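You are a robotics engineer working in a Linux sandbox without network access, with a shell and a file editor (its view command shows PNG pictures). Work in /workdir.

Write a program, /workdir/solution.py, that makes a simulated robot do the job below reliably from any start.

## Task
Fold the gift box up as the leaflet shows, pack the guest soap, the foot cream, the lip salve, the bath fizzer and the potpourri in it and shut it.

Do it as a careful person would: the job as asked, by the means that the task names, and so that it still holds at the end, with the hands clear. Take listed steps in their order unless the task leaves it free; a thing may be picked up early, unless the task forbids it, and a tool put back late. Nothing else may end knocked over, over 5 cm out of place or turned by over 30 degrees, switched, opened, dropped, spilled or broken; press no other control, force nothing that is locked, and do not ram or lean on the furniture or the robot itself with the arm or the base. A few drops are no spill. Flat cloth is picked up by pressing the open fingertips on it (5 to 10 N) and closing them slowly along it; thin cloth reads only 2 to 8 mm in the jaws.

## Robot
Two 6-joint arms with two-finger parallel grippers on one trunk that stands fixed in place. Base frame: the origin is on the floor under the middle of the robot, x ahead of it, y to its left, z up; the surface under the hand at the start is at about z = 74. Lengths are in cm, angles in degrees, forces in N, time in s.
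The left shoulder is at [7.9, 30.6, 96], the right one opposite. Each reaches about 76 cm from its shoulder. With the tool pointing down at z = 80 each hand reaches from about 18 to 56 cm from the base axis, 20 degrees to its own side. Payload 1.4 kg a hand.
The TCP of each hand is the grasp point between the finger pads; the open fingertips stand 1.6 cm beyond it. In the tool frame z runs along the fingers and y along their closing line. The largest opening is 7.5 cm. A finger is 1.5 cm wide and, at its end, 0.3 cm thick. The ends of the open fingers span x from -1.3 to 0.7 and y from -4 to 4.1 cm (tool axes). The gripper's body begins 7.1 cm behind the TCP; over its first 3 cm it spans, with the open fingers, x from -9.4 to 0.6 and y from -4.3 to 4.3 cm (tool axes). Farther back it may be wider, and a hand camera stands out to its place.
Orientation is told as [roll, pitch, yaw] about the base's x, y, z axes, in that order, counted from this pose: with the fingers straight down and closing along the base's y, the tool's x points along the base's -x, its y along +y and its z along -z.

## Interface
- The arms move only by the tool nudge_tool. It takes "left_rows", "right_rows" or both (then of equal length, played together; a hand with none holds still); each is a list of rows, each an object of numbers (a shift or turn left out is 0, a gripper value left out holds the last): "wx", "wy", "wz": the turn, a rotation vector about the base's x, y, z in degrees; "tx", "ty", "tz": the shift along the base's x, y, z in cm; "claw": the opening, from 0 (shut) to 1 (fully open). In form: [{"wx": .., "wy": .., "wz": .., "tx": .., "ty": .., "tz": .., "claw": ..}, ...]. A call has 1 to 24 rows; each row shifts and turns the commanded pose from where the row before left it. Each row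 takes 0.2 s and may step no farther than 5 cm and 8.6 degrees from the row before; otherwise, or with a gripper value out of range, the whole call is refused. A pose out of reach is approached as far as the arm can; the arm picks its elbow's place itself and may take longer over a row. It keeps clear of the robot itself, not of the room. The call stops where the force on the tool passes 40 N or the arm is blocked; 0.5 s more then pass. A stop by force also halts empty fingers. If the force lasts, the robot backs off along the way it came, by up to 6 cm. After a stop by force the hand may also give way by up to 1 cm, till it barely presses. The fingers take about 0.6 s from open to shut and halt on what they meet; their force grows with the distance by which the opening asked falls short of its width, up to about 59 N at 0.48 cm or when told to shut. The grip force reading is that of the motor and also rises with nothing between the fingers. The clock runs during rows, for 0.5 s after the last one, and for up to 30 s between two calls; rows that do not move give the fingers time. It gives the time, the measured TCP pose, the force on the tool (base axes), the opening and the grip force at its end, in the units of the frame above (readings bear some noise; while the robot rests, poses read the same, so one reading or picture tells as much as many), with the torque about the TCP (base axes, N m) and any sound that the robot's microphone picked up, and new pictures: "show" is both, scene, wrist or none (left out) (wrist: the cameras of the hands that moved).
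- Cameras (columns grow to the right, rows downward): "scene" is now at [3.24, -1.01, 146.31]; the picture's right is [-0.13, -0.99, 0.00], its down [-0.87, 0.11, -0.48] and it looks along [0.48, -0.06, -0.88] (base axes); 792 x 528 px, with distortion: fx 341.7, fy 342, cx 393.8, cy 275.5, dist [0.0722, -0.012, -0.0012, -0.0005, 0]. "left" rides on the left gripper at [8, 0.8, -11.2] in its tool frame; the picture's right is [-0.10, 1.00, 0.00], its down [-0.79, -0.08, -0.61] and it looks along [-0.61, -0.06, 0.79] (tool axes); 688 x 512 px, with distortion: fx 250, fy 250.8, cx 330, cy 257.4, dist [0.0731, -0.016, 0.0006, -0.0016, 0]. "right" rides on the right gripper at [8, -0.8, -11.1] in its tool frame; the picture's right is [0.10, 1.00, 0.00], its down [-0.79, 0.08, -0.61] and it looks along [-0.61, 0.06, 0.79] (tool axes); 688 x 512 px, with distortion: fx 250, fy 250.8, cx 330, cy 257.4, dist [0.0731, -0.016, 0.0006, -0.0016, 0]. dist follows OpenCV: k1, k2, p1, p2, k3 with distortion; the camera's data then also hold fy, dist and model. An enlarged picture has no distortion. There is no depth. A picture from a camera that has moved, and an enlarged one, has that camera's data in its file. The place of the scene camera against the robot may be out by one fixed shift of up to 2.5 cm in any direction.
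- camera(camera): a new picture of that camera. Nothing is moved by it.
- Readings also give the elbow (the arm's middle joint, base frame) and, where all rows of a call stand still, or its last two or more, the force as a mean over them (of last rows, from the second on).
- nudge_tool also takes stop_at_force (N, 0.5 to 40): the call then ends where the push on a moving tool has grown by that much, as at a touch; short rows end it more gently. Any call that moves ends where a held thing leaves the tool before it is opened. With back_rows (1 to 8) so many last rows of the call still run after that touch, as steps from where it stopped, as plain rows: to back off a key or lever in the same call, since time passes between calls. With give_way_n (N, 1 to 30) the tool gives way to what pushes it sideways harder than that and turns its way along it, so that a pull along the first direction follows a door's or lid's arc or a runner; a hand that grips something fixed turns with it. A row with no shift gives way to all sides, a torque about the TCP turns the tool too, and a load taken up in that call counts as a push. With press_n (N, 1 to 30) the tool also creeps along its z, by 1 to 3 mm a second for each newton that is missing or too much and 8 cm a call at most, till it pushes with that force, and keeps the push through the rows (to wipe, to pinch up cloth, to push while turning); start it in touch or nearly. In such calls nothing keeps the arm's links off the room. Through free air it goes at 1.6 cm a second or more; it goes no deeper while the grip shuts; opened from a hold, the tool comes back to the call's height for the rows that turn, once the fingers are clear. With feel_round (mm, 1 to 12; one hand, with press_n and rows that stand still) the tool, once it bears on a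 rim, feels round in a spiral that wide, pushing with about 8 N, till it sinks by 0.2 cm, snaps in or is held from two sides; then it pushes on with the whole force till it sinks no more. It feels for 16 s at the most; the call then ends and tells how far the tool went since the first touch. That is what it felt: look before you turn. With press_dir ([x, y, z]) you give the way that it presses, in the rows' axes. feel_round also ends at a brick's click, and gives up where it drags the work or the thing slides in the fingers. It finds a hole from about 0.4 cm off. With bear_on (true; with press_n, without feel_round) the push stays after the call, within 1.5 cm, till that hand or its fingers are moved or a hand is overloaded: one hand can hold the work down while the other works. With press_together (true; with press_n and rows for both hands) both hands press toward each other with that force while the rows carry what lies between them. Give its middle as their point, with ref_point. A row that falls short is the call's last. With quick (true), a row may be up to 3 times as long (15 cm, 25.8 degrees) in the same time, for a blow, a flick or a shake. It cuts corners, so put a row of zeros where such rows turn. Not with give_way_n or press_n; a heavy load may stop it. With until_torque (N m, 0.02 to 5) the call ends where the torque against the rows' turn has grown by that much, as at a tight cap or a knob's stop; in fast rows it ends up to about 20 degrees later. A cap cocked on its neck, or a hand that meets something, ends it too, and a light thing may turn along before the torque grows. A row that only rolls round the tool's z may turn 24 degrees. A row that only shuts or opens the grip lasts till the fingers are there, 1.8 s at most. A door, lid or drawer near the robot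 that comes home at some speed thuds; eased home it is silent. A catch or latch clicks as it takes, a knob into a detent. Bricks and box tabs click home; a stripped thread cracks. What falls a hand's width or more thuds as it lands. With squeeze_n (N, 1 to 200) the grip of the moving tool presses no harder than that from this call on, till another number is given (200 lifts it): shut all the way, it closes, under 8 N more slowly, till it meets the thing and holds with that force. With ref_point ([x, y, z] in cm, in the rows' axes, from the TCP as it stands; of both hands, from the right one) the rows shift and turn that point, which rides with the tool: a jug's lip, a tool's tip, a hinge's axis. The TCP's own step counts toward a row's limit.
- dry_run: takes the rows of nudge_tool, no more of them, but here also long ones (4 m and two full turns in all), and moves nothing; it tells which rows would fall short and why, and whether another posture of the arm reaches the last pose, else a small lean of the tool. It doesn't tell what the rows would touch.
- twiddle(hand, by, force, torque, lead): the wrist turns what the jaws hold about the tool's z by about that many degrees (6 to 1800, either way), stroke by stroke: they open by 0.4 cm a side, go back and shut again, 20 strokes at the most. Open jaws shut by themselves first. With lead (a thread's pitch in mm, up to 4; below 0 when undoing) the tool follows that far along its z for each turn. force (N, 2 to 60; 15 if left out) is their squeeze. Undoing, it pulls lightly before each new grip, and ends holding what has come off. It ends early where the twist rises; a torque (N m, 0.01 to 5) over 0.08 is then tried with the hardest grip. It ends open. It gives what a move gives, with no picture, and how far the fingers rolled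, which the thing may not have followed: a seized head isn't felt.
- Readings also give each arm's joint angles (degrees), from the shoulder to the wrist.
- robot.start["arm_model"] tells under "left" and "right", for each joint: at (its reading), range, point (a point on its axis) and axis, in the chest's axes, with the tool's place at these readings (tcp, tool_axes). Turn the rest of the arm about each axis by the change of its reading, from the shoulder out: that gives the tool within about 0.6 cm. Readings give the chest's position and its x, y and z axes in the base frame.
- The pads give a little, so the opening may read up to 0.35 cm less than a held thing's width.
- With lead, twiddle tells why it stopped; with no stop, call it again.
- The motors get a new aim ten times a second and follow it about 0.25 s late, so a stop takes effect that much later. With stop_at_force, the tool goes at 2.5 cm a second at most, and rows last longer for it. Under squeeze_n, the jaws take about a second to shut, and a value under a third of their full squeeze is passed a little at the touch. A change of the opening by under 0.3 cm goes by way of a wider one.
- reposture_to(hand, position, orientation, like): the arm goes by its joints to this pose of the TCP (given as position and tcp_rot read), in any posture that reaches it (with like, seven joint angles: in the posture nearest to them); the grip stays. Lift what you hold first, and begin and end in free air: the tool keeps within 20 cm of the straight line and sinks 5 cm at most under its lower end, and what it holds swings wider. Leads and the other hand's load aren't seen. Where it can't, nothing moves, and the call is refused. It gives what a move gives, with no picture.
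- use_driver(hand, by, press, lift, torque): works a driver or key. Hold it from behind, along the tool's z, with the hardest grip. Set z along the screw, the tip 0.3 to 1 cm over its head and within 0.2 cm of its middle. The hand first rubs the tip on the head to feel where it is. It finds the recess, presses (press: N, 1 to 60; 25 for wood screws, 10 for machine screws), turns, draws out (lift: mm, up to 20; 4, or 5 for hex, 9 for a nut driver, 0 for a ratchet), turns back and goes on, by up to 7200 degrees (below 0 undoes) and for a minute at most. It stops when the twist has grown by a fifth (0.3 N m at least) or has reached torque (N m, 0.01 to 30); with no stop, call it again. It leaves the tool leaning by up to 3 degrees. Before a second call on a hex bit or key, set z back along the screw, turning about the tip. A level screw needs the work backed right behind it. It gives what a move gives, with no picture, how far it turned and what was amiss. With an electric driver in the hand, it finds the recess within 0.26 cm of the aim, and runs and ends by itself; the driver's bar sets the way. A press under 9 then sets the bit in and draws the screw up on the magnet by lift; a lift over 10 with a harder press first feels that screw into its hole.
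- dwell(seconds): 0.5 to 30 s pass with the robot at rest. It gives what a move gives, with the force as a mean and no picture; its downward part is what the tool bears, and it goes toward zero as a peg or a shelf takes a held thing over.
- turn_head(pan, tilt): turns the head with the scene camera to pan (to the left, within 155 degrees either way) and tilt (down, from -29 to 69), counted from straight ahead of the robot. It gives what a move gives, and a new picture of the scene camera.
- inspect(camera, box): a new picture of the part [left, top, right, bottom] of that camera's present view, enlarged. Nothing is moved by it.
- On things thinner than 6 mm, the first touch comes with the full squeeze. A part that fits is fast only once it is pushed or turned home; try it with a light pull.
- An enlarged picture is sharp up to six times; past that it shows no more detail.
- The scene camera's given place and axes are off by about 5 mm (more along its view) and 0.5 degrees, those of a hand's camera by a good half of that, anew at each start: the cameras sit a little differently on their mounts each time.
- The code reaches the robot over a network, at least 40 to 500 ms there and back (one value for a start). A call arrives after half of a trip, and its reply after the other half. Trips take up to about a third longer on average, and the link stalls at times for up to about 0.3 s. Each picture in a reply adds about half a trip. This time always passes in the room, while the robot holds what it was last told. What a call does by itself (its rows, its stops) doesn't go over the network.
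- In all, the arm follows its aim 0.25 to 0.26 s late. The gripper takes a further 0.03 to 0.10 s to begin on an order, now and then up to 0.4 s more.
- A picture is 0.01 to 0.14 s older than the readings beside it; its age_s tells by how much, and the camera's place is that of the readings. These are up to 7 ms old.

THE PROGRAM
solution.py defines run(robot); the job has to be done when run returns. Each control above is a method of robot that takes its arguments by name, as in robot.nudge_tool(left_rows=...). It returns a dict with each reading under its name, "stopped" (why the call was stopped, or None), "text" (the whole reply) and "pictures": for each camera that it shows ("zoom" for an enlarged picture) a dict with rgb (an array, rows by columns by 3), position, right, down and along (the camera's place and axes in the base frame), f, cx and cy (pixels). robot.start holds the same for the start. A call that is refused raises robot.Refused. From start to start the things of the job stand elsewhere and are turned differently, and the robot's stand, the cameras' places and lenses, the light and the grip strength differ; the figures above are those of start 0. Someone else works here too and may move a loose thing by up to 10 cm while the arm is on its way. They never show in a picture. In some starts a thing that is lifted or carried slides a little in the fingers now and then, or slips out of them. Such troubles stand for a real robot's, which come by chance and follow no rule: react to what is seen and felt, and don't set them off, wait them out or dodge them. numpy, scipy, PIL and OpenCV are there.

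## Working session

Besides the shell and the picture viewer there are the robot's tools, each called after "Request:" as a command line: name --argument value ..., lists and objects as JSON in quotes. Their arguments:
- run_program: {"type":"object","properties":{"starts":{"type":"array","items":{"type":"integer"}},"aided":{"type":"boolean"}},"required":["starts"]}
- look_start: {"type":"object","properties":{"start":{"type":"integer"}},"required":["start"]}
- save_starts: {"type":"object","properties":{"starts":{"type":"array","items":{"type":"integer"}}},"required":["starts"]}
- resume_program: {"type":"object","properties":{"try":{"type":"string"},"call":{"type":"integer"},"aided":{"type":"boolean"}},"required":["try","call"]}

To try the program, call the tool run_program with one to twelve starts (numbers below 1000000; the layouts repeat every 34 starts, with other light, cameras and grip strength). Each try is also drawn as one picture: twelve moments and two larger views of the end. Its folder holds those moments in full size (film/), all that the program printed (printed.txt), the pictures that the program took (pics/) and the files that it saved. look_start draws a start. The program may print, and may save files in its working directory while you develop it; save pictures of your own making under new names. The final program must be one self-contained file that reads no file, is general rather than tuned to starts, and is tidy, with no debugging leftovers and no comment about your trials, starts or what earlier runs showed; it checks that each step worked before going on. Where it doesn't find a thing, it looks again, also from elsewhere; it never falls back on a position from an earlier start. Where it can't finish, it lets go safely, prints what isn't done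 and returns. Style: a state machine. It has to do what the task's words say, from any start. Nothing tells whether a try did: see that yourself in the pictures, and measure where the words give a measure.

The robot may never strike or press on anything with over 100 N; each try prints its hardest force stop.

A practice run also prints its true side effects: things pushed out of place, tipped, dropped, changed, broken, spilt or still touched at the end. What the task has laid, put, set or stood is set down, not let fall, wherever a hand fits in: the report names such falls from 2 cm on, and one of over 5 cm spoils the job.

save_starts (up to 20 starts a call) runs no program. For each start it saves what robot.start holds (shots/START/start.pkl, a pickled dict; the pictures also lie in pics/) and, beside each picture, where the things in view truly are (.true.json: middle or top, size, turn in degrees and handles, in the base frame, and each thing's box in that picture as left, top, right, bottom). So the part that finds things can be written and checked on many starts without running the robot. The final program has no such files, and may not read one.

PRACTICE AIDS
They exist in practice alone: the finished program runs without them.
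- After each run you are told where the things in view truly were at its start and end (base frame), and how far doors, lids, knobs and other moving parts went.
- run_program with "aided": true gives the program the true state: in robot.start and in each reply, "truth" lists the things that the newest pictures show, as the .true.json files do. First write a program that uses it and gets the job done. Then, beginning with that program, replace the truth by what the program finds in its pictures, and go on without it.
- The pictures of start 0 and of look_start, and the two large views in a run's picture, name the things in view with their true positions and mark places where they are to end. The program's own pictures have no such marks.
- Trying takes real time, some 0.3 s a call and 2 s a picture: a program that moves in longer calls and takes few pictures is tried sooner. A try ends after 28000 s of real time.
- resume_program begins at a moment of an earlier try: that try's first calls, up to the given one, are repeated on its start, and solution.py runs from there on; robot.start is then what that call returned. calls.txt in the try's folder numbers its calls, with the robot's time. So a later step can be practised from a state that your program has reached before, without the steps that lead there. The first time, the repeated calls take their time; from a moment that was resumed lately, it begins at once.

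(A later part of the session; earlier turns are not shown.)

```bash
cd /workdir && cat bench.py motion.py
```

```text
from sight import *


# ---------------------------------------------------------------- the bench

TRAY = [name for name in PANELS if name.endswith(('base', 'side', 'ear', 'front', 'top', 'inner'))]


class Bench:
    """What is known of the things on the table, and the moves and looks that all steps share."""

    def __init__(self, robot):
        self.robot, self.body = robot, Body(robot)
        self.eyes = Eyes(self.body)
        self.move, self.travel, self.wait = self.body.move, self.body.travel, self.body.wait
        self.box = self.edge = self.leaflet = self.fore = self.aft = self.picture = None
        self.angles = dict.fromkeys(PANELS, 0)
        self.items = [Item('lip salve', (4.2, 4.2, 1.7), (.27, 1), (-.2, .1), (-.6, .2), top_only=True),
                      Item('potpourri', (5, 4.5, 2), (.02, .3), (.08, 1), (4.5, 4.9), X),
                      Item('bath fizzer', (4.8, 4.8, 2), (-1, -.07), (.02, 1), (-4.2, 4.8)),
                      Item('guest soap', (5.8, 4, 2), (-1, -.06), (-1, -.08), (5, -3.3), Y),
                      Item('foot cream', (7.8, 3, 2), (-.03, .16), (-1, -.28), (-2.2, -4.8), X)]

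    def station(self, x, y=0):
        """The box standing square at x, and by y toward the side of its lid."""
        return Frame(x, y * self.box.hand, 0, self.box.hand)

    def stands_at(self, goal, reach, swing):
        off = self.box.place - goal.place
        return np.hypot(*off[:2]) < reach and abs(off[2]) < swing

    def look(self):
        """Find the box again; where that fails, look wider."""
        shape = Shape(self.angles)
        names = TRAY if self.angles['back'] else PANELS
        found = []
        for spread, margin in ((3, 28), (12, 70)):
            picture = self.eyes.close(self.box.at(shape.edges()), margin)
            steps = np.arange(-spread, spread + .1, .75)
            box = picture.search(self.box, shape, steps, 3 * steps, .6, names)[0]
            found.append((picture, *picture.locate(box, shape, (1, .5, .3), names)))
            if found[-1][2] > .6:
                break
        self.picture, box, share = max(found, key=lambda entry: entry[2])
        if share < .38:
            raise Trouble('the box is not to be seen')
        self.box = box

    def measure(self, ranges):
        """Take the angles of hinges that hang together, {hinge: (low, high)}, from the last look."""
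        choices = [np.arange(low, high + 1, 3) for low, high in ranges.values()]
        for slack in (.35, .03):
            choices = [{**self.angles, **dict(zip(ranges, values))} for values in itertools.product(*choices)]
            self.angles = self.picture.best_angles(self.box, choices, slack)
            choices = [self.angles[name] + np.arange(-6, 7) for name in ranges]

    def rise(self, arm, height):
        """Ease off and lift the hand to at least this height over the table."""
        self.move({arm: [Aim(force=ZERO), Aim(arm.tip + max(0, TABLE + height - arm.tip[2]) * UP)]}, step=2.5)

    def park(self, *arms):
        self.travel({arm: Aim([22, 45 * arm.side, 99], turn(UP * 45 * arm.side) @ TOOL_DOWN) for arm in arms or self.body.arms})

    def pressing(self, arm, point, camera, aside=0):
        """Shut fingers on the flat card, leaning aside from the other arm, and back as far as it takes to reach."""
        for lean in range(5, 46, 5):
            R = tool_axes(turn(-arm.side * aside * X) @ between(-UP, arm.outward(point), lean), camera)
            if arm.reaches(point, R):
                return point + UP * (CARD / 2 + .9 * abs(R[2, 0])), R
        raise Trouble('the box is out of reach')

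    def press(self, poses, force):
        """Set the fingertips down at {arm: (tip, R)} and bear on them."""
        self.travel({arm: Aim(tip + 8 * UP, R, 0) for arm, (tip, R) in poses.items()}, squeeze_n=200)
        self.move({arm: [Aim(tip + UP)] for arm, (tip, _) in poses.items()})
        self.move({arm: [Aim(tip), Aim(force=force)] for arm, (tip, _) in poses.items()}, step=.4)

    def hold(self, arm, x, y, aside, force):
        """Hold the box down."""
        self.press({arm: self.pressing(arm, self.box.at([x, y, 0]), -X, aside)}, self.box.axes @ force)

    def slide(self, goal):
        """Slide the card to the goal under a fingertip of each hand, making up for what they slip."""
        def over(arm, point):
            return self.pressing(arm, np.r_[point[:2], TABLE], 2 * arm.side * Y - X)

        points = {self.fore: -11.5 * Y, self.aft: 21 * Y}
        self.press({arm: over(arm, self.box.at(point)) for arm, point in points.items()}, -10 * UP)
        for _ in range(4):
            paths = {}
            for arm, point in points.items():
                shift = goal.at(point) - self.box.at(point)
                pull = 3 * shift / max(2, np.linalg.norm(shift))
                paths[arm] = [Aim(force=pull - 10 * UP), Aim(*over(arm, arm.tip + shift)), STAY]
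            self.move(paths, step=1)
            self.box = self.box.moved(.8 * (goal.place - self.box.place))
            self.look()
            if self.stands_at(goal, .7, 2):
                break
        self.move({arm: [Aim(arm.seen_tip, force=ZERO), Aim(arm.seen_tip + 9 * UP)] for arm in points})

    def carry(self, arm, goal):
        """Slide the box, which goes with this hand, to the goal."""
        spin = turn(UP * (goal.place - self.box.place)[2])
        self.move({arm: [Aim(goal.centre + spin @ (arm.tip - self.box.centre), spin @ arm.R), STAY]}, step=.8, swing=2.5)
        self.box = goal

    def grip(self, arm, aim, low, high):
        """Bring the open jaws over the card and shut them on it."""
        self.move({arm: [aim, STAY, Aim(width=0), STAY, STAY]}, step=1.5, squeeze_n=200)
        self.check_grip(arm, low, high)

    def check_grip(self, arm, low, high, name='card'):
        if arm.opening >= high:
            self.wait(1)
        arm.holds = low < arm.opening < high
        if not arm.holds:
            raise Trouble(f'the {name} is not in the jaws')

    def release(self, arm, width=3, distance=8):
        """Ease off, open the jaws and draw them back."""
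        arm.holds = False
        self.move({arm: [Aim(force=ZERO), Aim(width=width), STAY, STAY, Aim(arm.tip - distance * arm.R[:, 2])]})
"""Folds the gift box, packs it and shuts it. Lengths are in cm, angles in degrees, forces in N."""
import contextlib
import itertools
import re

import cv2
import numpy as np
from scipy.ndimage import map_coordinates
from scipy.optimize import least_squares
from scipy.spatial.distance import cdist
from scipy.spatial.transform import Rotation

X, Y, UP = np.eye(3)
ZERO = np.zeros(3)
TOOL_DOWN = np.diag([-1., 1., -1.])
TIP = np.array([-0.3, 0., 1.6])
CAMERA = np.array([8.3, 0., -12.8])
OPEN = 7.5
TRUNK, CLEAR_AHEAD = 19.5, 45
JOINTS = [0, 1, 3, 4, 5, 6]
LEAST_ELBOW = 34
JOINT_STIFFNESS = np.array([80., 80., 80., 10., 10., 10.])
JOINT_LAG = np.array([.23, .58, .54, .42, .42, .4])
JOINT_SAG = np.array([0., 0., .2, -.12, 0., 0.])
ARM_ERRORS = np.array([.7, 1, 1, 2.5, 1.5, 2.5, 1.2, 1.2, 1.2, .5, .5, .3, .3, .3])


class Trouble(Exception):
    """A step did not go as planned."""


def unit(vector):
    return np.asarray(vector, float) / np.linalg.norm(vector)


def turn(vector):
    """Rotation matrix of a rotation vector."""
    return Rotation.from_rotvec(np.radians(vector)).as_matrix()


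def turn_of(matrix):
    return np.degrees(Rotation.from_matrix(matrix).as_rotvec())


def cosd(angle):
    return np.cos(np.radians(angle))


def sind(angle):
    return np.sin(np.radians(angle))


def bearing(vector):
    return np.degrees(np.arctan2(vector[1], vector[0]))


def between(first, second, angle):
    """The first of two axes turned toward the second."""
    return first * cosd(angle) + second * sind(angle)


def grid(xs, ys, z):
    return np.array([(x, y, z) for x in xs for y in ys], float)


def tool_axes(along, camera_side):
    """Tool orientation with the fingers along one vector and the hand camera toward the other."""
    z = unit(along)
    x = unit(camera_side - z * (z @ camera_side))
    return np.column_stack([x, np.cross(z, x), z])


# ---------------------------------------------------------------- moving

class Chain:
    """Kinematics of one arm, given by its joints' axes and its fingertips in one posture."""

    def __init__(self, q, points, axes, tip, R, limits):
        self.q, self.points, self.axes, self.tip, self.R, self.limits = q, points, axes, tip, R, limits
        self.cross = [np.cross(np.eye(3), axis) for axis in axes]
        self.root = points[0]

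    def corrected(self, errors):
        """The chain with offsets of its six joints, a shift and a tilt of its root and a shift of its fingertips."""
        offsets, shift, tilt, tip_shift = np.split(errors, [6, 9, 11])
        tilt = turn([*tilt, 0])
        points = self.root + shift + (np.vstack([self.points, self.tip + self.R @ tip_shift]) - self.root) @ tilt.T
        return Chain(self.q - offsets, points[:6], self.axes @ tilt.T, points[6], tilt @ self.R, self.limits)

    def forward(self, q):
        """Fingertip, tool axes, and each joint's axis and place."""
        R, shift, axes, points = np.eye(3), ZERO, [], []
        for axis, point, K, angle in zip(self.axes, self.points, self.cross, np.radians(q - self.q)):
            axes.append(R @ axis)
            points.append(R @ point + shift)
            R = R @ (np.eye(3) + np.sin(angle) * K + (1 - np.cos(angle)) * K @ K)
            shift = points[-1] - R @ point
        return R @ self.tip + shift, R @ self.R, np.array(axes), np.array(points)

    def inverse(self, tip, R, q):
        """Joint angles near q for a pose, and how far it is missed. The place counts for more than the turn."""
        low, high = self.limits + [[2], [-2]]
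        q = np.clip(q, low, high)
        for _ in range(50):
            at, turned, axes, points = self.forward(q)
            error = np.r_[tip - at, 3 * np.radians(turn_of(R @ turned.T))]
            J = np.vstack([np.cross(axes, at - points).T, 3 * axes.T])
            for _ in range(2):
                step = np.degrees(np.linalg.solve(J.T @ J + .3 * np.eye(6), J.T @ error))
                J[:, ((q <= low) & (step < 0)) | ((q >= high) & (step > 0))] = 0
            if abs(step).max() < .02:
                break
            q = np.clip(q + step * min(1, 12 / abs(step).max()), low, high)
        return q, np.linalg.norm(error[:3]) + 4 * np.linalg.norm(error[3:])

    def posture(self, tip, R):
        """Like inverse, but from neutral postures."""
        return min((self.inverse(tip, R, np.array([bearing(tip - self.root), 30, 85, 50, 90, roll]))
                    for roll in (-60, 60)), key=lambda found: found[1])


class Arm:
    """One arm: the pose wanted of its fingertips, the command that yields it, and its readings."""

    def __init__(self, start, name):
        model, chest = start['arm_model'][name], np.array(start['chest position'])
        self.name, self.side = name, 1 if name == 'left' else -1
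        limits = np.array(model['range'], float)[JOINTS].T
        limits[0, 2] = LEAST_ELBOW
        R = Rotation.from_matrix(np.array(model['tool_axes']).T).as_matrix()
        self.told = self.chain = Chain(np.array(model['at'])[JOINTS], np.array(model['point'])[JOINTS] + chest,
                                       np.array([unit(axis) for axis in np.array(model['axis'])[JOINTS]]),
                                       model['tcp'] + chest + R @ TIP, R, limits)
        self.camera_shift, self.holds = ZERO, False
        self.read(start)
        self.width = min(OPEN, self.opening)
        self.halt()
        self.restart()

    def read(self, reply):
        self.told_R = Rotation.from_euler('xyz', reply[self.name + '_tcp_rot'], degrees=True).as_matrix() @ TOOL_DOWN
        self.told_tip = reply[self.name + '_position'] + self.told_R @ TIP
        self.seen_q = np.array(reply[self.name + '_joint angles'])[JOINTS]
        self.seen_tip, self.seen_R = self.chain.forward(self.seen_q)[:2]
        self.opening = reply[self.name + '_grip_width']

    def halt(self):
        """Take the measured pose as the commanded one, as the robot does at a stop."""
        self.command, self.drift = (self.told_tip - self.told_R @ TIP, self.told_R), 0

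    def restart(self):
        """Take the measured pose as the wanted one."""
        self.q, self.tip, self.R = self.seen_q, self.seen_tip, self.seen_R
        self.force, self.heading = ZERO, np.zeros(6)

    def calibrate(self, views):
        """Fit the chain's errors to true poses (joint angles, fingertip, tool axes). Tells whether they agree."""
        def misses(errors):
            chain = self.told.corrected(errors)
            poses = [(chain.forward(q), tip, R) for q, tip, R in views]
            return np.ravel([np.r_[(pose[0] - tip) / .12, turn_of(pose[1] @ R.T) / .3] for pose, tip, R in poses])

        if len(views) < 4:
            return False
        errors = least_squares(lambda e: np.r_[misses(e), e / ARM_ERRORS], 0 * ARM_ERRORS, loss='soft_l1', f_scale=2, max_nfev=12).x
        self.chain = self.told.corrected(errors)
        self.tip, self.R = self.chain.forward(self.q)[:2]
        return np.median(abs(misses(errors))) < 2.5

    def outward(self, point):
        """The level direction from the shoulder to a point."""
        return unit((point - self.chain.root) * [1, 1, 0])

    def reaches(self, tip, R, spare=1.5):
        """Whether the hand gets there with some reach to spare, clear of the robot's trunk."""
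        if (tip + R @ CAMERA)[0] < TRUNK + 1 or (tip - 14 * R[:, 2])[0] < TRUNK + 4:
            return False
        tip = tip + spare * self.outward(tip)
        return np.linalg.norm((tip - 20 * R[:, 2] - self.chain.root)[:2]) < 56 and self.chain.posture(tip, R)[1] < .06

    def row(self, q, width, force):
        """The row that brings the soft joints to q while the fingertips exert this force."""
        self.heading = np.clip(self.heading + (q - self.q) / .3, -1, 1)
        self.q = q
        tip, _, axes, points = self.chain.forward(q)
        spring = np.degrees(np.cross(axes, tip - points) @ force / 100 / JOINT_STIFFNESS)
        aim = np.clip(q + spring + JOINT_LAG * self.heading - JOINT_SAG, *(self.told.limits + [[.7], [-.7]]))
        tip, R = self.told.forward(aim)[:2]
        shift, spin = tip - R @ TIP - self.command[0], turn_of(R @ self.command[1].T)
        share = 1 / max(1, np.linalg.norm(shift) / 4.9, np.linalg.norm(spin) / 8.5)
        self.command = self.command[0] + share * shift, turn(share * spin) @ self.command[1]
        values = [*share * shift, *share * spin, np.clip(width / OPEN, 0, 1)]
        return dict(zip(('tx', 'ty', 'tz', 'wx', 'wy', 'wz', 'claw'), map(float, values)))

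    def take_back(self, rows):
        """Take rows that were not played off the command."""
        for row in rows[::-1]:
            shift, spin = np.reshape(list(row.values())[:6], (2, 3))
            self.command = self.command[0] - shift, turn(-spin) @ self.command[1]


class Aim:
    """A way point of one hand. What is left out stays as it is."""

    def __init__(self, tip=None, R=None, width=None, force=None):
        self.values = tip, R, width, force

    def resolve(self, arm):
        now = arm.tip, arm.R, arm.width, arm.force
        return [old if new is None else np.array(new, float) for new, old in zip(self.values, now)]


STAY = Aim()


class Body:
    """Moves the two arms."""

    def __init__(self, robot):
        self.robot, self.reply, self.heard = robot, robot.start, ''
        self.arms = [Arm(robot.start, name) for name in ('left', 'right')]

    def move(self, paths, step=2., swing=7., **options):
        """Straight lines through the way points {arm: [Aim, ...]}, at most step cm and swing degrees a row."""
        plan = {arm: [] for arm in paths}
        for aims in itertools.zip_longest(*paths.values(), fillvalue=STAY):
            goals = {arm: aim.resolve(arm) for arm, aim in zip(paths, aims)}
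            count = max(max(np.linalg.norm(tip - arm.tip) / step, np.linalg.norm(turn_of(R @ arm.R.T)) / swing,
                            np.linalg.norm(force - arm.force) / 4, 1) for arm, (tip, R, _, force) in goals.items())
            count = int(np.ceil(count - 1e-6))
            for arm, (tip, R, width, force) in goals.items():
                spin, q = turn_of(R @ arm.R.T), plan[arm][-1][0] if plan[arm] else arm.q
                for t in np.arange(1, count + 1) / count:
                    q = arm.chain.inverse(arm.tip + (tip - arm.tip) * t, turn(spin * t) @ arm.R, q)[0]
                    plan[arm].append((q, arm.width + (width - arm.width) * t, arm.force + (force - arm.force) * t))
                arm.tip, arm.R, arm.width, arm.force = tip, R, width, force
        self.send(plan, options)

    def travel(self, aims, **options):
        """Through free air by the joints, to {arm: Aim}, without dipping or swinging out to the back of the table."""
        goals = {arm: aim.resolve(arm) for arm, aim in aims.items()}
        ends = {arm: arm.chain.posture(*goal[:2])[0] for arm, goal in goals.items()}
        count = 2
        for arm, end in ends.items():
            poses = [arm.chain.forward(q)[:2] for q in np.linspace(arm.q, end, 9)]
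            for (a, A), (b, B) in zip(poses, poses[1:]):
                count = max(count, 8 * np.linalg.norm(b - a) / 3.8, 8 * np.linalg.norm(turn_of(B @ A.T)) / 7.5)
        plan = {arm: [] for arm in aims}
        for arm, (tip, R, width, _) in goals.items():
            floor, wall = min(arm.tip[2], tip[2]), max(arm.tip[0], tip[0], CLEAR_AHEAD)
            for q in np.linspace(arm.q, ends[arm], int(np.ceil(count)) + 1)[1:]:
                at, turned = arm.chain.forward(q)[:2]
                if at[2] < floor or at[0] > wall:
                    q = arm.chain.inverse(np.array([min(at[0], wall), at[1], max(at[2], floor)]), turned, q)[0]
                plan[arm].append((q, width, ZERO))
            arm.tip, arm.R, arm.width, arm.force = tip, R, width, ZERO
        self.send(plan, options)
        for arm in aims:
            if arm.drift or np.linalg.norm(arm.seen_tip - arm.chain.forward(arm.q)[0]) > 1.5 or abs(arm.seen_q - arm.q).max() > 4:
                self.realign(arm)

    def realign(self, arm):
        """Rows add up, and so does what they fall short: give the commanded pose outright."""
        position, R = arm.command
        angles = Rotation.from_matrix(R @ TOOL_DOWN).as_euler('xyz', degrees=True)
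        with contextlib.suppress(self.robot.Refused):
            self.hear(self.robot.reposture_to(hand=arm.name, position=position.tolist(), orientation=angles.tolist(),
                                              like=np.insert(arm.q, 2, 0).tolist()))
            arm.drift = 0
            self.check_stop([arm])

    def send(self, plan, options):
        """Play {arm: [(joint angles, width, force), ...]}. Card that slides off a finger which only pushes it is no reason to stop."""
        while any(plan.values()):
            rows = {arm: [arm.row(*step) for step in steps[:24]] for arm, steps in plan.items()}
            self.hear(self.robot.nudge_tool(**{arm.name + '_rows': rows[arm] for arm in rows}, **options))
            stop = self.reply['stopped'] or ''
            if 'left the tool' in stop and not any(arm.holds and arm.name + ' hand' in stop for arm in self.arms):
                count, done = max(map(len, plan.values())), int(re.search(r'\d+|$', stop)[0] or 24)
                plan = {arm: plan.get(arm, count * [(arm.q, arm.width, arm.force)]) for arm in self.arms}
                plan = {arm: steps + steps[-1:] for arm, steps in plan.items()}
            else:
                self.check_stop(rows)
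                done = self.check_reach(rows)
            plan = {arm: steps[done:] for arm, steps in plan.items()}

    def check_stop(self, arms):
        stop = self.reply['stopped']
        if stop:
            for arm in self.arms:
                arm.holds &= not ('left the tool' in stop and arm.name + ' hand' in stop)
            self.give_up(arms, stop)

    def check_reach(self, rows):
        """How many of the rows were played: one that falls short is the last. A little may be missing."""
        done = 24
        for key, arm in itertools.product(self.reply, rows):
            if key.startswith(arm.name + ' hand out of reach'):
                done = min(done, int(re.search(r'\d+|$', self.reply[key])[0] or 24))
                short = re.search(r'short by ([\d.]+) cm and ([\d.]+)', self.reply[key])
                arm.drift += .1 + float(short[1]) + float(short[2]) / 4 if short else 9
        for arm in rows:
            arm.take_back(rows[arm][done:])
        if any('out of reach' in key for key in self.reply) and any(arm.drift > 1.5 for arm in rows):
            self.give_up(rows, 'an arm falls short')
        return done

    def give_up(self, arms, reason):
        for arm in arms:
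            arm.restart()
        raise Trouble(reason)

    def wait(self, seconds):
        self.hear(self.robot.dwell(seconds=seconds))

    def hear(self, reply):
        self.reply = reply
        self.heard += reply.get('heard') or ''
        for arm in self.arms:
            arm.read(reply)
            if reply['stopped']:
                arm.halt()
```

```bash
cd /workdir && cat dev.py mk.sh lg.sh ends.py mont.py sec.sh build.py; ls runs | tail -20
```

```text
# practice-only harness: logging + state pickles
import re,os,sys,pickle,time,builtins,traceback
import numpy as np
from job import *
import motion,sight,bench,packing,job as jobmod
np.set_printoptions(suppress=True,precision=1,linewidth=250)
AB={'near side':'Ns','far side':'Fs','near front ear':'Nfe','far front ear':'Ffe','near back ear':'Nbe','far back ear':'Fbe','front':'fw','top':'top','inner':'in','back':'bw','lid':'lid','near wing':'Nw','far wing':'Fw','flap':'flap'}
START=int(os.getcwd().split('start')[-1].split('_')[0]) if 'start' in os.getcwd() else 0
class G: troubles=0;meas={};margin=False;f=None;job=None;T={};now={};n=0;t=0;zoom=();last={};hand=1
def log(*a):
    if G.f is None: G.f=open('log.txt','w')
    if G.meas: builtins.print('MEAS',*G.meas.values(),file=G.f);G.meas={}
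    builtins.print(' '.join(' '.join(map(str,a)).split()).replace('[ ','[').replace(' ]',']'),file=G.f,flush=True)
def upd(r):
    G.now={}
    for t in r.get('truth',[]):
        if t['name']=='gift box': G.hand=1 if abs(t['yaw'])<90 else -1
    for t in r.get('truth',[]):
        k=t['name'].replace('gift box ','').replace('lid wing','wing').replace('lid flap','flap').replace('wall top','top').replace(' wall','')
        a,b=('near','far')[::G.hand];G.now[k.replace('left',a).replace('right',b)]=t
    if 'lid' in G.now and 'gift box' in G.now and 'back' not in G.now and 'pivot' in G.now['lid']:
        t=G.now['gift box'];p=turn(-UP*t['yaw'])@(np.array(G.now['lid']['pivot'])-t['centre']);G.now['back']={'now':np.degrees(np.arctan2(p[2],p[1]-9.17))}
    G.T.update(G.now)
def tbox():
    t=G.T.get('gift box')
    return t and Frame(*t['centre'][:2],(t['yaw']+90)%180-90,G.hand)
def changes():
    o=''
    if 'gift box' in G.now:
        t=G.now['gift box'];s=f'{tbox().place}'+(f't{t["tilt"]}' if t['tilt'] else '')
        if s!=G.last.get('box'): o+=' box'+s;G.last['box']=s
    for k,v in AB.items():
        if k in G.now and 'now' in G.now[k] and abs(G.now[k]['now']-G.last.get(k,0))>1.5: G.last[k]=G.now[k]['now'];o+=f' {v}={G.last[k]:.0f}'
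    for i in G.job.items:
        if i.name in G.now:
            t=G.now[i.name];c=np.array(t['centre'])
            if np.linalg.norm(c-G.last.setdefault(i.name,c))>.25: G.last[i.name]=c;o+=f' {i.name[-5:]}{c}{t["yaw"]:.0f}'+(f't{t["tilt"]}' if t.get('tilt') else '')
    return o
class Proxy:
    def __init__(s,robot): s.r=robot;s.start=robot.start;s.Refused=robot.Refused
    def __getattr__(s,name):
        def call(**k):
            try: r=getattr(s.r,name)(**k)
            except s.Refused as e: log('REFUSED',name,str(e)[:200]);raise
            finally: G.n+=1
            upd(r);G.t=r.get('time',G.t)
            if name not in('nudge_tool','dwell'): return r
            f=sys._getframe(1)
            while f.f_code.co_filename.endswith(('motion.py','dev.py')): f=f.f_back
            tag=f.f_code.co_name;j=G.job;o=f'[{G.n}] {tag}:{f.f_lineno}';box=j.box or Frame(0,0,0,1)
            if tag in('park','stand_back','calibrate','fly','transfer'): box=Frame(0,0,0,1)
            tip=None
            for a in j.body.arms:
                a.read(r)
                if a.name+'_rows' in k:
                    at,R=a.chain.forward(a.q)[:2];tip=a.seen_tip;o+=f' {a.name[0]}{box.local(a.seen_tip)}'
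                    if len(k[a.name+'_rows'])<24:
                        o+=f' e{(a.seen_tip-a.tip)@box.axes}';e=turn_of(a.seen_R@a.R.T)@box.axes
                        if abs(e).max()>2.5: o+=f' r{np.round(e).astype(int)}'
                        if np.linalg.norm(turn_of(R@a.R.T))>1 or np.linalg.norm(at-a.tip)>.1: o+=f' MISS{np.round(a.q).astype(int)}'
                    o+=f' F{np.round(np.array(r[a.name+"_force"])@box.axes).astype(int)} w{a.opening:.2f}'
            ex={k:v for k,v in r.items() if not k.startswith(('left_','right_','chest','head','left joints','right joints','stops so')) and k not in('text','time','truth','pictures') and v}
            c=changes();L,R=j.body.arms
            if G.margin and tip is not None and np.linalg.norm(L.seen_tip-R.seen_tip)<32:
                a=L if 'left_rows' in k else R;d=s.dry_run(**{a.name+'_rows':[dict(ty=-a.side*.5)]*8})
                m=re.search(r'ows? (\d+)[^.]*other arm',d['text']);c=(f' GAP{(int(m[1])-1)/2}' if m else '')+c
            if c or ex or 'MISS' in o or tag not in('park','stand_back','calibrate','fly','rise','hand','press'): log(o+c,'!!'+str(list(ex.values()))[:200] if ex else '')
            if tag in G.zoom and j.eyes.ahead:
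                if tip is not None: G.tip=tip
                u,v=j.eyes.ahead.pixel(G.tip);w=G.zoom[tag];u=np.clip(u,w/2,792-w/2);v=np.clip(v,w/3,528-w/3)
                s.inspect(camera='scene',box=[int(u-w/2),int(v-w/3),int(u+w/2),int(v+w/3)])
            return r
        return call
def wrap(cls,name,after):
    old=getattr(cls,name)
    def new(s,*a,**k):
        t=time.process_time();r=old(s,*a,**k);G.cpu=time.process_time()-t;after(s,r,*a);return r
    setattr(cls,name,new)
wrap(Picture,'fit',lambda s,r,*a:setattr(G,'share',r[1]))
wrap(Bench,'look',lambda s,r,*a:log(f'[{G.n}] LOOK',s.box.place,'err',tbox() and s.box.place-tbox().place,f'share {G.share:.2f}',changes()))
def _meas(s,r,hs):
    for h in hs: t=G.T.get(h,{}).get('now',np.nan);G.meas[h]=f'{AB[h]}:{s.angles[h]}/{t:.0f}'+('' if h in G.now else '?')
wrap(Bench,'measure',_meas);wrap(Job,'measure_front',lambda s,r:_meas(s,r,('front','top','inner')))
wrap(Eyes,'find_fingertips',lambda s,r,arm:log(' tips',r,np.round(arm.camera_shift,2).tolist()))
def _cal(s,r,views):
    m=np.array([np.r_[s.chain.forward(q)[0]-t,turn_of(s.chain.forward(q)[1]@R.T)] for q,t,R in views] or [np.zeros(6)])
    log(' CAL',s.name,r,len(views),'rms',np.round(m.std(0),2).tolist(),'shift',views and s.chain.forward(views[0][0])[0]-s.told.forward(views[0][0])[0])
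wrap(Arm,'calibrate',_cal)
def _find(s,r,p,*a):
    t=G.T.get(s.name);cam='scene' if p.eye[2]>130 else 'hand'
    if r and t: log(f'[{G.n}] FIND',s.name[-5:],cam,s.centre[:2],'err',(s.centre-t['centre'])[:2],'' if s.round else round((s.yaw-t['yaw']+90)%180-90))
    else: log(f'[{G.n}] FIND',s.name[-5:],cam,r and s.centre)
wrap(Item,'find',_find)
wrap(Packing,'plan',lambda s,r,arm,item,*a:log(' PLAN',item.name,arm.name,r and f'across {r[0].across} lean {r[0].lean} head {r[1]:.0f} -> {r[2][:2]} box{s.box.local(r[2])[:2]} {r[3]:.0f}',f'cpu {G.cpu:.1f}'))
jobmod.print=lambda *a:(log('PRINT',*a),builtins.print(*a),setattr(G,'troubles',G.troubles+1))
Item.leeway=0;Arm.holds=False;Arm.drift=0
Job.FRESH=lambda:dict(squared=set(),packed=False)
class P(pickle.Pickler):
    def persistent_id(s,o): return 'robot' if isinstance(o,Proxy) else None
def go(robot,stop=None,resume=None,zoom={},state=None,limit=2400,margin=False,troubles=99):
    proxy=Proxy(robot);upd(robot.start);G.zoom=zoom;G.margin=margin
    if resume:
        import glob
        class U(pickle.Unpickler):
            def persistent_load(s,i): return proxy
        run,name=resume[START] if isinstance(resume,dict) else resume
        f=glob.glob(f'/workdir/runs/{run}_start{START}/state_*{name}.pkl')[0];G.job=j=U(open(f,'rb')).load();G.n=int(f.split('state_')[1][:3])
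        j.state=state or j.state;j.tries={};j.__dict__={**Job.FRESH(),**j.__dict__}
        if not hasattr(j,'leaflet'): j.leaflet=Picture(pickle.load(open(f'/workdir/runs/047_start{START}/out.pkl','rb'))['scene']['pictures']['scene'],*j.eyes.correction).leaflet()
    else: G.job=j=Job(proxy)
    t0=None
    try:
        while j.state!=stop:
            t0=G.t if not t0 else t0
            if G.t-t0>limit or G.troubles>=troubles: break
            log(f'=== {j.state} call {G.n} t {G.t:.0f}'+(f' edge {j.edge}' if j.state=='calibrate' else ''))
            j.picture=None;j.body.reply={}
            if j.eyes.ahead is not None and j.state!='calibrate': a=j.eyes.ahead;a.red=a.blue=a.pink=None;a.light=np.zeros(a.light.shape,bool)
            P(open(f'state_{G.n:03d}_{j.state}{j.tries.get(j.state,0)}.pkl','wb')).dump(j)
            if not j.advance(): break
    except Exception: log(traceback.format_exc()[-900:]);j.let_go()
    log(f'=== END {j.state} call {G.n} t {G.t:.0f}',' '.join(f'{v}={G.T[k]["now"]:.0f}' for k,v in AB.items() if 'now' in G.T.get(k,{})))
    if j.state==stop: j.picture=None;j.body.reply={};P(open(f'state_{G.n:03d}_{j.state}0.pkl','wb')).dump(j)
# mk.sh "args of dev.go"
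printf "import sys; sys.path.insert(0,'/workdir')\nimport dev\ndef run(robot): dev.go(robot,$1)\n" > /workdir/solution.py
# lg.sh RUN regex [cols] [tail]
for d in /workdir/runs/$1*; do echo "== $(basename $d)"; grep -E "${2:-.}" $d/log.txt | cut -c1-${3:-170} | tail -n ${4:-60}; done
# ends.py RUN : the last zoom picture and the last picture with the open packed box, per start
import sys,glob,numpy as np,cv2
from PIL import Image
ims=[]
for d in sorted(glob.glob(f'runs/{sys.argv[1]}_start*'),key=lambda d:int(d.split('start')[1])):
    f=sorted(glob.glob(d+'/pics/*zoom.png'))[-1]
    a=Image.open(d+'/film.png').convert('RGB').crop((60,620,580,920)).resize((312,180),Image.LANCZOS)
    b=Image.open(f).convert('RGB');b.thumbnail((220,180))
    o=Image.new('RGB',(532,180));o.paste(a,(0,0));o.paste(b,(312,0));o=np.array(o)
    cv2.putText(o,d.split('start')[1],(3,14),0,.5,(0,0,255),2);ims.append(o)
while len(ims)%3: ims.append(0*ims[0])
Image.fromarray(np.vstack([np.hstack(ims[i:i+3]) for i in range(0,len(ims),3)])).save('pics/m.png')
import sys,glob,numpy as np,cv2
from PIL import Image
# mont.py run pattern cols width
run=sorted(glob.glob(f'runs/{sys.argv[1]}*'))[-1]
fs=sorted(f for p in sys.argv[2].split(',') for f in glob.glob(f'{run}/{p}'))
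cols=int(sys.argv[3]) if len(sys.argv)>3 else 3;w=int(sys.argv[4]) if len(sys.argv)>4 else 520
if len(sys.argv)>5: a,b=sys.argv[5].split(':');fs=fs[int(a) if a else None:int(b) if b else None]
h=w*2//3;ims=[]
for f in fs:
    im=Image.open(f).convert('RGB');k=min(w/im.width,h/im.height);im=np.array(im.resize((int(im.width*k),int(im.height*k)),Image.LANCZOS))
    o=np.zeros((h,w,3),'u1');o[:im.shape[0],:im.shape[1]]=im
    cv2.putText(o,f.split('/')[-1][:-4],(3,14),0,.5,(0,0,255),2);ims.append(o)
while len(ims)%cols: ims.append(0*ims[0])
Image.fromarray(np.vstack([np.hstack(ims[i:i+cols]) for i in range(0,len(ims),cols)])).save('pics/m.png');print(run,len(fs))
# sec.sh RUN_startN from_state to_state regex cols
sed -n "/=== $2/,/=== $3/p" /workdir/runs/$1/log.txt | grep -E "${4:-.}" | sed -E 's/ F\[[^]]*\]//g' | cut -c1-${5:-170}
import re
parts=[re.sub(r'^from \w+ import \*\n','',open(f+'.py').read(),flags=re.M).strip('\n') for f in 'motion sight bench folding packing job'.split()]
open('solution.py','w').write('\n\n\n'.join(parts)+'\n')
072_start29
073_start29
074_start29
075_start44
076_start29
077_start29
078_start29
079_start29
080_start29
080_start54
080_start55
080_start56
080_start57
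080_start58
080_start59
080_start60
080_start61
080_start62
080_start63
080_start71
```

```bash
cd /workdir && for s in 29 54 56; do echo "== $s"; grep -E "FIND.*hand|PLAN|PRINT" runs/080_start$s/log.txt | cut -c1-130 | head -40; done
```

```text
== 29
PLAN bath fizzer left across 0 lean 20 head 15 -> [57. 48.] box[-9.9 56.1] 30 cpu 0.1
[48] FIND izzer hand [60. 43.7] err [0.9 -0.5]
[50] FIND izzer hand [60. 43.8] err [0.9 -0.4]
[57] FIND izzer hand [56.8 47.9] err [0.8 -0.1]
PLAN potpourri left across 0 lean 35 head 9 -> [41.5 -18.1] box[4.5 -19.5] 345 cpu 0.1
[237] FIND ourri hand [68.1 34.6] err [1.3 -0.4] 2
[239] FIND ourri hand [68.5 34.8] err [1.7 -0.2] 2
PRINT hand_over: stopped in row 9 (left hand): the held thing left the tool; the commanded pose is now the measured one
PLAN potpourri left across 0 lean 40 head 2 -> [44.5 -18.2] box[7.5 -19.5] 345 cpu 0.1
[256] FIND ourri hand [70.5 33.4] err [1.5 -0.8] 0
[258] FIND ourri hand [71.7 33.4] err [2.7 -0.8] 0
PLAN potpourri left across 0 lean 40 head 2 -> [44.5 -18.2] box[7.5 -19.5] 345 cpu 0.1
[266] FIND ourri hand [70.5 33.4] err [1.5 -0.8] 0
[268] FIND ourri hand [71.5 33.4] err [2.5 -0.8] 0
PLAN potpourri left across 0 lean 40 head 2 -> [44.5 -18.2] box[7.5 -19.5] 345 cpu 0.1
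[276] FIND ourri hand [70.5 33.4] err [1.5 -0.8] 0
[278] FIND ourri hand [71.6 33.4] err [2.6 -0.8] 0
PLAN potpourri left across 0 lean 40 head 2 -> [44.5 -18.2] box[7.5 -19.5] 345 cpu 0.1
[286] FIND ourri hand [70.4 33.4] err [1.4 -0.8] 0
[288] FIND ourri hand [71.7 33.4] err [2.7 -0.8] 0
PLAN potpourri left across 0 lean 40 head 2 -> [44.5 -18.2] box[7.5 -19.5] 345 cpu 0.1
[296] FIND ourri hand [70.6 33.3] err [1.6 -0.9] 0
[298] FIND ourri hand [71.6 33.5] err [2.6 -0.7] 0
PLAN potpourri left across 0 lean 40 head 2 -> [44.5 -18.2] box[7.5 -19.5] 345 cpu 0.1
[306] FIND ourri hand [70.6 33.4] err [1.6 -0.8] 0
[308] FIND ourri hand [71.5 33.4] err [2.5 -0.8] 0
PLAN potpourri left across 0 lean 40 head 2 -> [44.5 -18.2] box[7.5 -19.5] 345 cpu 0.1
[316] FIND ourri hand [70.5 33.4] err [1.5 -0.8] 0
[318] FIND ourri hand [71.6 33.5] err [2.6 -0.7] 0
PLAN potpourri left across 0 lean 40 head 2 -> [44.5 -18.2] box[7.5 -19.5] 345 cpu 0.1
[326] FIND ourri hand [70.6 33.3] err [1.6 -0.9] 0
[328] FIND ourri hand [71.5 33.4] err [2.5 -0.8] 0
PLAN potpourri left across 0 lean 40 head 2 -> [44.5 -18.2] box[7.5 -19.5] 345 cpu 0.1
[336] FIND ourri hand [70.6 33.4] err [1.6 -0.8] -2
[338] FIND ourri hand [71.4 33.6] err [2.4 -0.6] 0
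== 54
PLAN bath fizzer left across 0 lean 0 head 0 -> [36. 48.] box[-10.1 56.2] 30 cpu 0.0
[47] FIND izzer hand [37. 32.3] err [0.6 -0.6]
[49] FIND izzer hand [36.9 32.3] err [0.5 -0.6]
[56] FIND izzer hand [36.4 48.3] err [0.8 -0.2]
PLAN potpourri left across 270 lean 35 head 351 -> [42.4 -18.2] box[6. -19.5] 345 cpu 0.1
[232] FIND ourri hand [70.9 34.5] err [1.9 -1.] 0
[234] FIND ourri hand [71.6 34.3] err [2.6 -1.2] 0
PLAN potpourri left across 270 lean 35 head 351 -> [42.4 -18.2] box[6. -19.5] 345 cpu 0.1
[242] FIND ourri hand [70.9 34.4] err [1.9 -1.1] 0
[244] FIND ourri hand [71.7 34.3] err [2.7 -1.2] 0
PLAN potpourri left across 270 lean 35 head 351 -> [42.4 -18.2] box[6. -19.5] 345 cpu 0.1
[252] FIND ourri hand [71. 34.4] err [2. -1.1] 0
[254] FIND ourri hand [71.7 34.3] err [2.7 -1.2] 0
PLAN potpourri left across 270 lean 35 head 351 -> [42.4 -18.2] box[6. -19.5] 345 cpu 0.1
[262] FIND ourri hand [71. 34.4] err [2. -1.1] 0
[264] FIND ourri hand [71.7 34.4] err [2.7 -1.1] 0
PLAN potpourri left across 270 lean 35 head 351 -> [42.4 -18.2] box[6. -19.5] 345 cpu 0.1
[272] FIND ourri hand [70.9 34.5] err [1.9 -1.] 0
[274] FIND ourri hand [71.7 34.3] err [2.7 -1.2] 0
PLAN potpourri left across 270 lean 35 head 351 -> [42.4 -18.2] box[6. -19.5] 345 cpu 0.1
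[282] FIND ourri hand [71. 34.4] err [2. -1.1] 0
[284] FIND ourri hand [71.9 34.4] err [2.9 -1.1] 0
PLAN potpourri left across 270 lean 35 head 351 -> [42.4 -18.2] box[6. -19.5] 345 cpu 0.1
[292] FIND ourri hand [70.8 34.5] err [1.8 -1.] 0
[294] FIND ourri hand [71.8 34.3] err [2.8 -1.2] 0
PLAN potpourri left across 270 lean 35 head 351 -> [42.4 -18.2] box[6. -19.5] 345 cpu 0.1
[302] FIND ourri hand [71. 34.4] err [2. -1.1] 0
[304] FIND ourri hand [71.8 34.3] err [2.8 -1.2] 3
PLAN potpourri left across 270 lean 35 head 351 -> [42.4 -18.2] box[6. -19.5] 345 cpu 0.1
[312] FIND ourri hand [70.9 34.4] err [1.9 -1.1] 0
[314] FIND ourri hand [71.7 34.5] err [2.7 -1.] 0
PLAN potpourri left across 270 lean 35 head 351 -> [42.4 -18.2] box[6. -19.5] 345 cpu 0.1
[322] FIND ourri hand [70.9 34.4] err [1.9 -1.1] 0
[324] FIND ourri hand [71.9 34.3] err [2.9 -1.2] 0
== 56
PLAN lip salve right across 0 lean 20 head 30 -> [45. -36.] box[-2.2 -25.5] 345 cpu 0.1
[48] FIND salve hand [58.2 -6.3] err [0.9 0.]
[50] FIND salve hand [58.2 -6.2] err [0.9 0.1]
[57] FIND salve hand [45.1 -35.9] err [0.7 -0.4]
PLAN potpourri left across 0 lean 0 head 50 -> [43.5 48.] box[22.1 54.9] 30 cpu 0.0
[66] FIND ourri hand [43.1 45.] err [0.4 -0.7] 0
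[68] FIND ourri hand [43.1 45.1] err [0.4 -0.6] 0
[75] FIND ourri hand [43.8 48.] err [0.4 -0.6] -88
PLAN bath fizzer left across 0 lean 20 head 0 -> [58.5 48.] box[36.4 50.3] 30 cpu 0.1
[85] FIND izzer hand [58.4 34.7] err [0.6 -0.7]
[87] FIND izzer hand [58.6 34.7] err [0.8 -0.7]
[94] FIND izzer hand [58.2 47.8] err [0.5 -0.3]
PLAN potpourri left across 0 lean 10 head 30 -> [30.1 -15.9] box[-6. -16.5] 285 cpu 1.0
[272] FIND ourri hand [43.7 48.] err [0.4 -0.6] 2
[274] FIND ourri hand [45.3 41.4] err [0.4 -1.] 2
PLAN potpourri left across 0 lean 10 head 30 -> [30.1 -15.9] box[-6. -16.5] 285 cpu 0.8
[282] FIND ourri hand [45.3 41.7] err [0.4 -0.7] 2
[284] FIND ourri hand [45.3 41.7] err [0.4 -0.7] -2
[291] FIND ourri hand [29.8 -16.1] err [0.6 -1.4] -88
PLAN bath fizzer left across 0 lean 20 head 15 -> [39.1 -14.3] box[3. -15.] 270 cpu 0.5
[303] FIND izzer hand [58.9 47.8] err [0.9 -0.5]
[305] FIND izzer hand [58.9 47.8] err [0.9 -0.5]
[312] FIND izzer hand False
PLAN lip salve right across 0 lean 10 head 345 -> [37.5 0.6] box[-0.6 0.2] 45 cpu 0.0
[398] FIND salve hand [44.7 -35.7] err [0.6 -0.2]
[400] FIND salve hand [44.8 -35.8] err [0.7 -0.3]
[406] FIND salve hand [37.3 0.2] err [0.3 -0.5]
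PLAN potpourri right across 0 lean 10 head 106 -> [42.7 5.2] box[4.5 4.9] -1 cpu 0.0
[419] FIND ourri hand [29.5 -15.2] err [0.3 -0.5] 0
[421] FIND ourri hand [29.5 -15.2] err [0.3 -0.5] 0
[428] FIND ourri hand [43.2 5.3] err [0.9 0.1] 88
PLAN bath fizzer right across 0 lean 15 head 90 -> [34. 5.2] box[-4.2 4.8] 75 cpu 0.0
[441] FIND izzer hand [38.8 -13.] err [0.4 -0.2]
[443] FIND izzer hand [38.7 -13.] err [0.3 -0.2]
[450] FIND izzer hand False
PLAN guest soap right across 0 lean 25 head 46 -> [42.2 -2.7] box[5. -3.3] 90 cpu 0.0
[464] FIND soap hand [65.5 -33.5] err [2.1 0.3] 0
[466] FIND soap hand [65.7 -33.5] err [2.3 0.3] 0
PLAN guest soap right across 0 lean 25 head 46 -> [42.2 -2.7] box[5. -3.3] 90 cpu 0.0
[477] FIND soap hand [66.5 -33.1] err [3.1 0.7] 2
```

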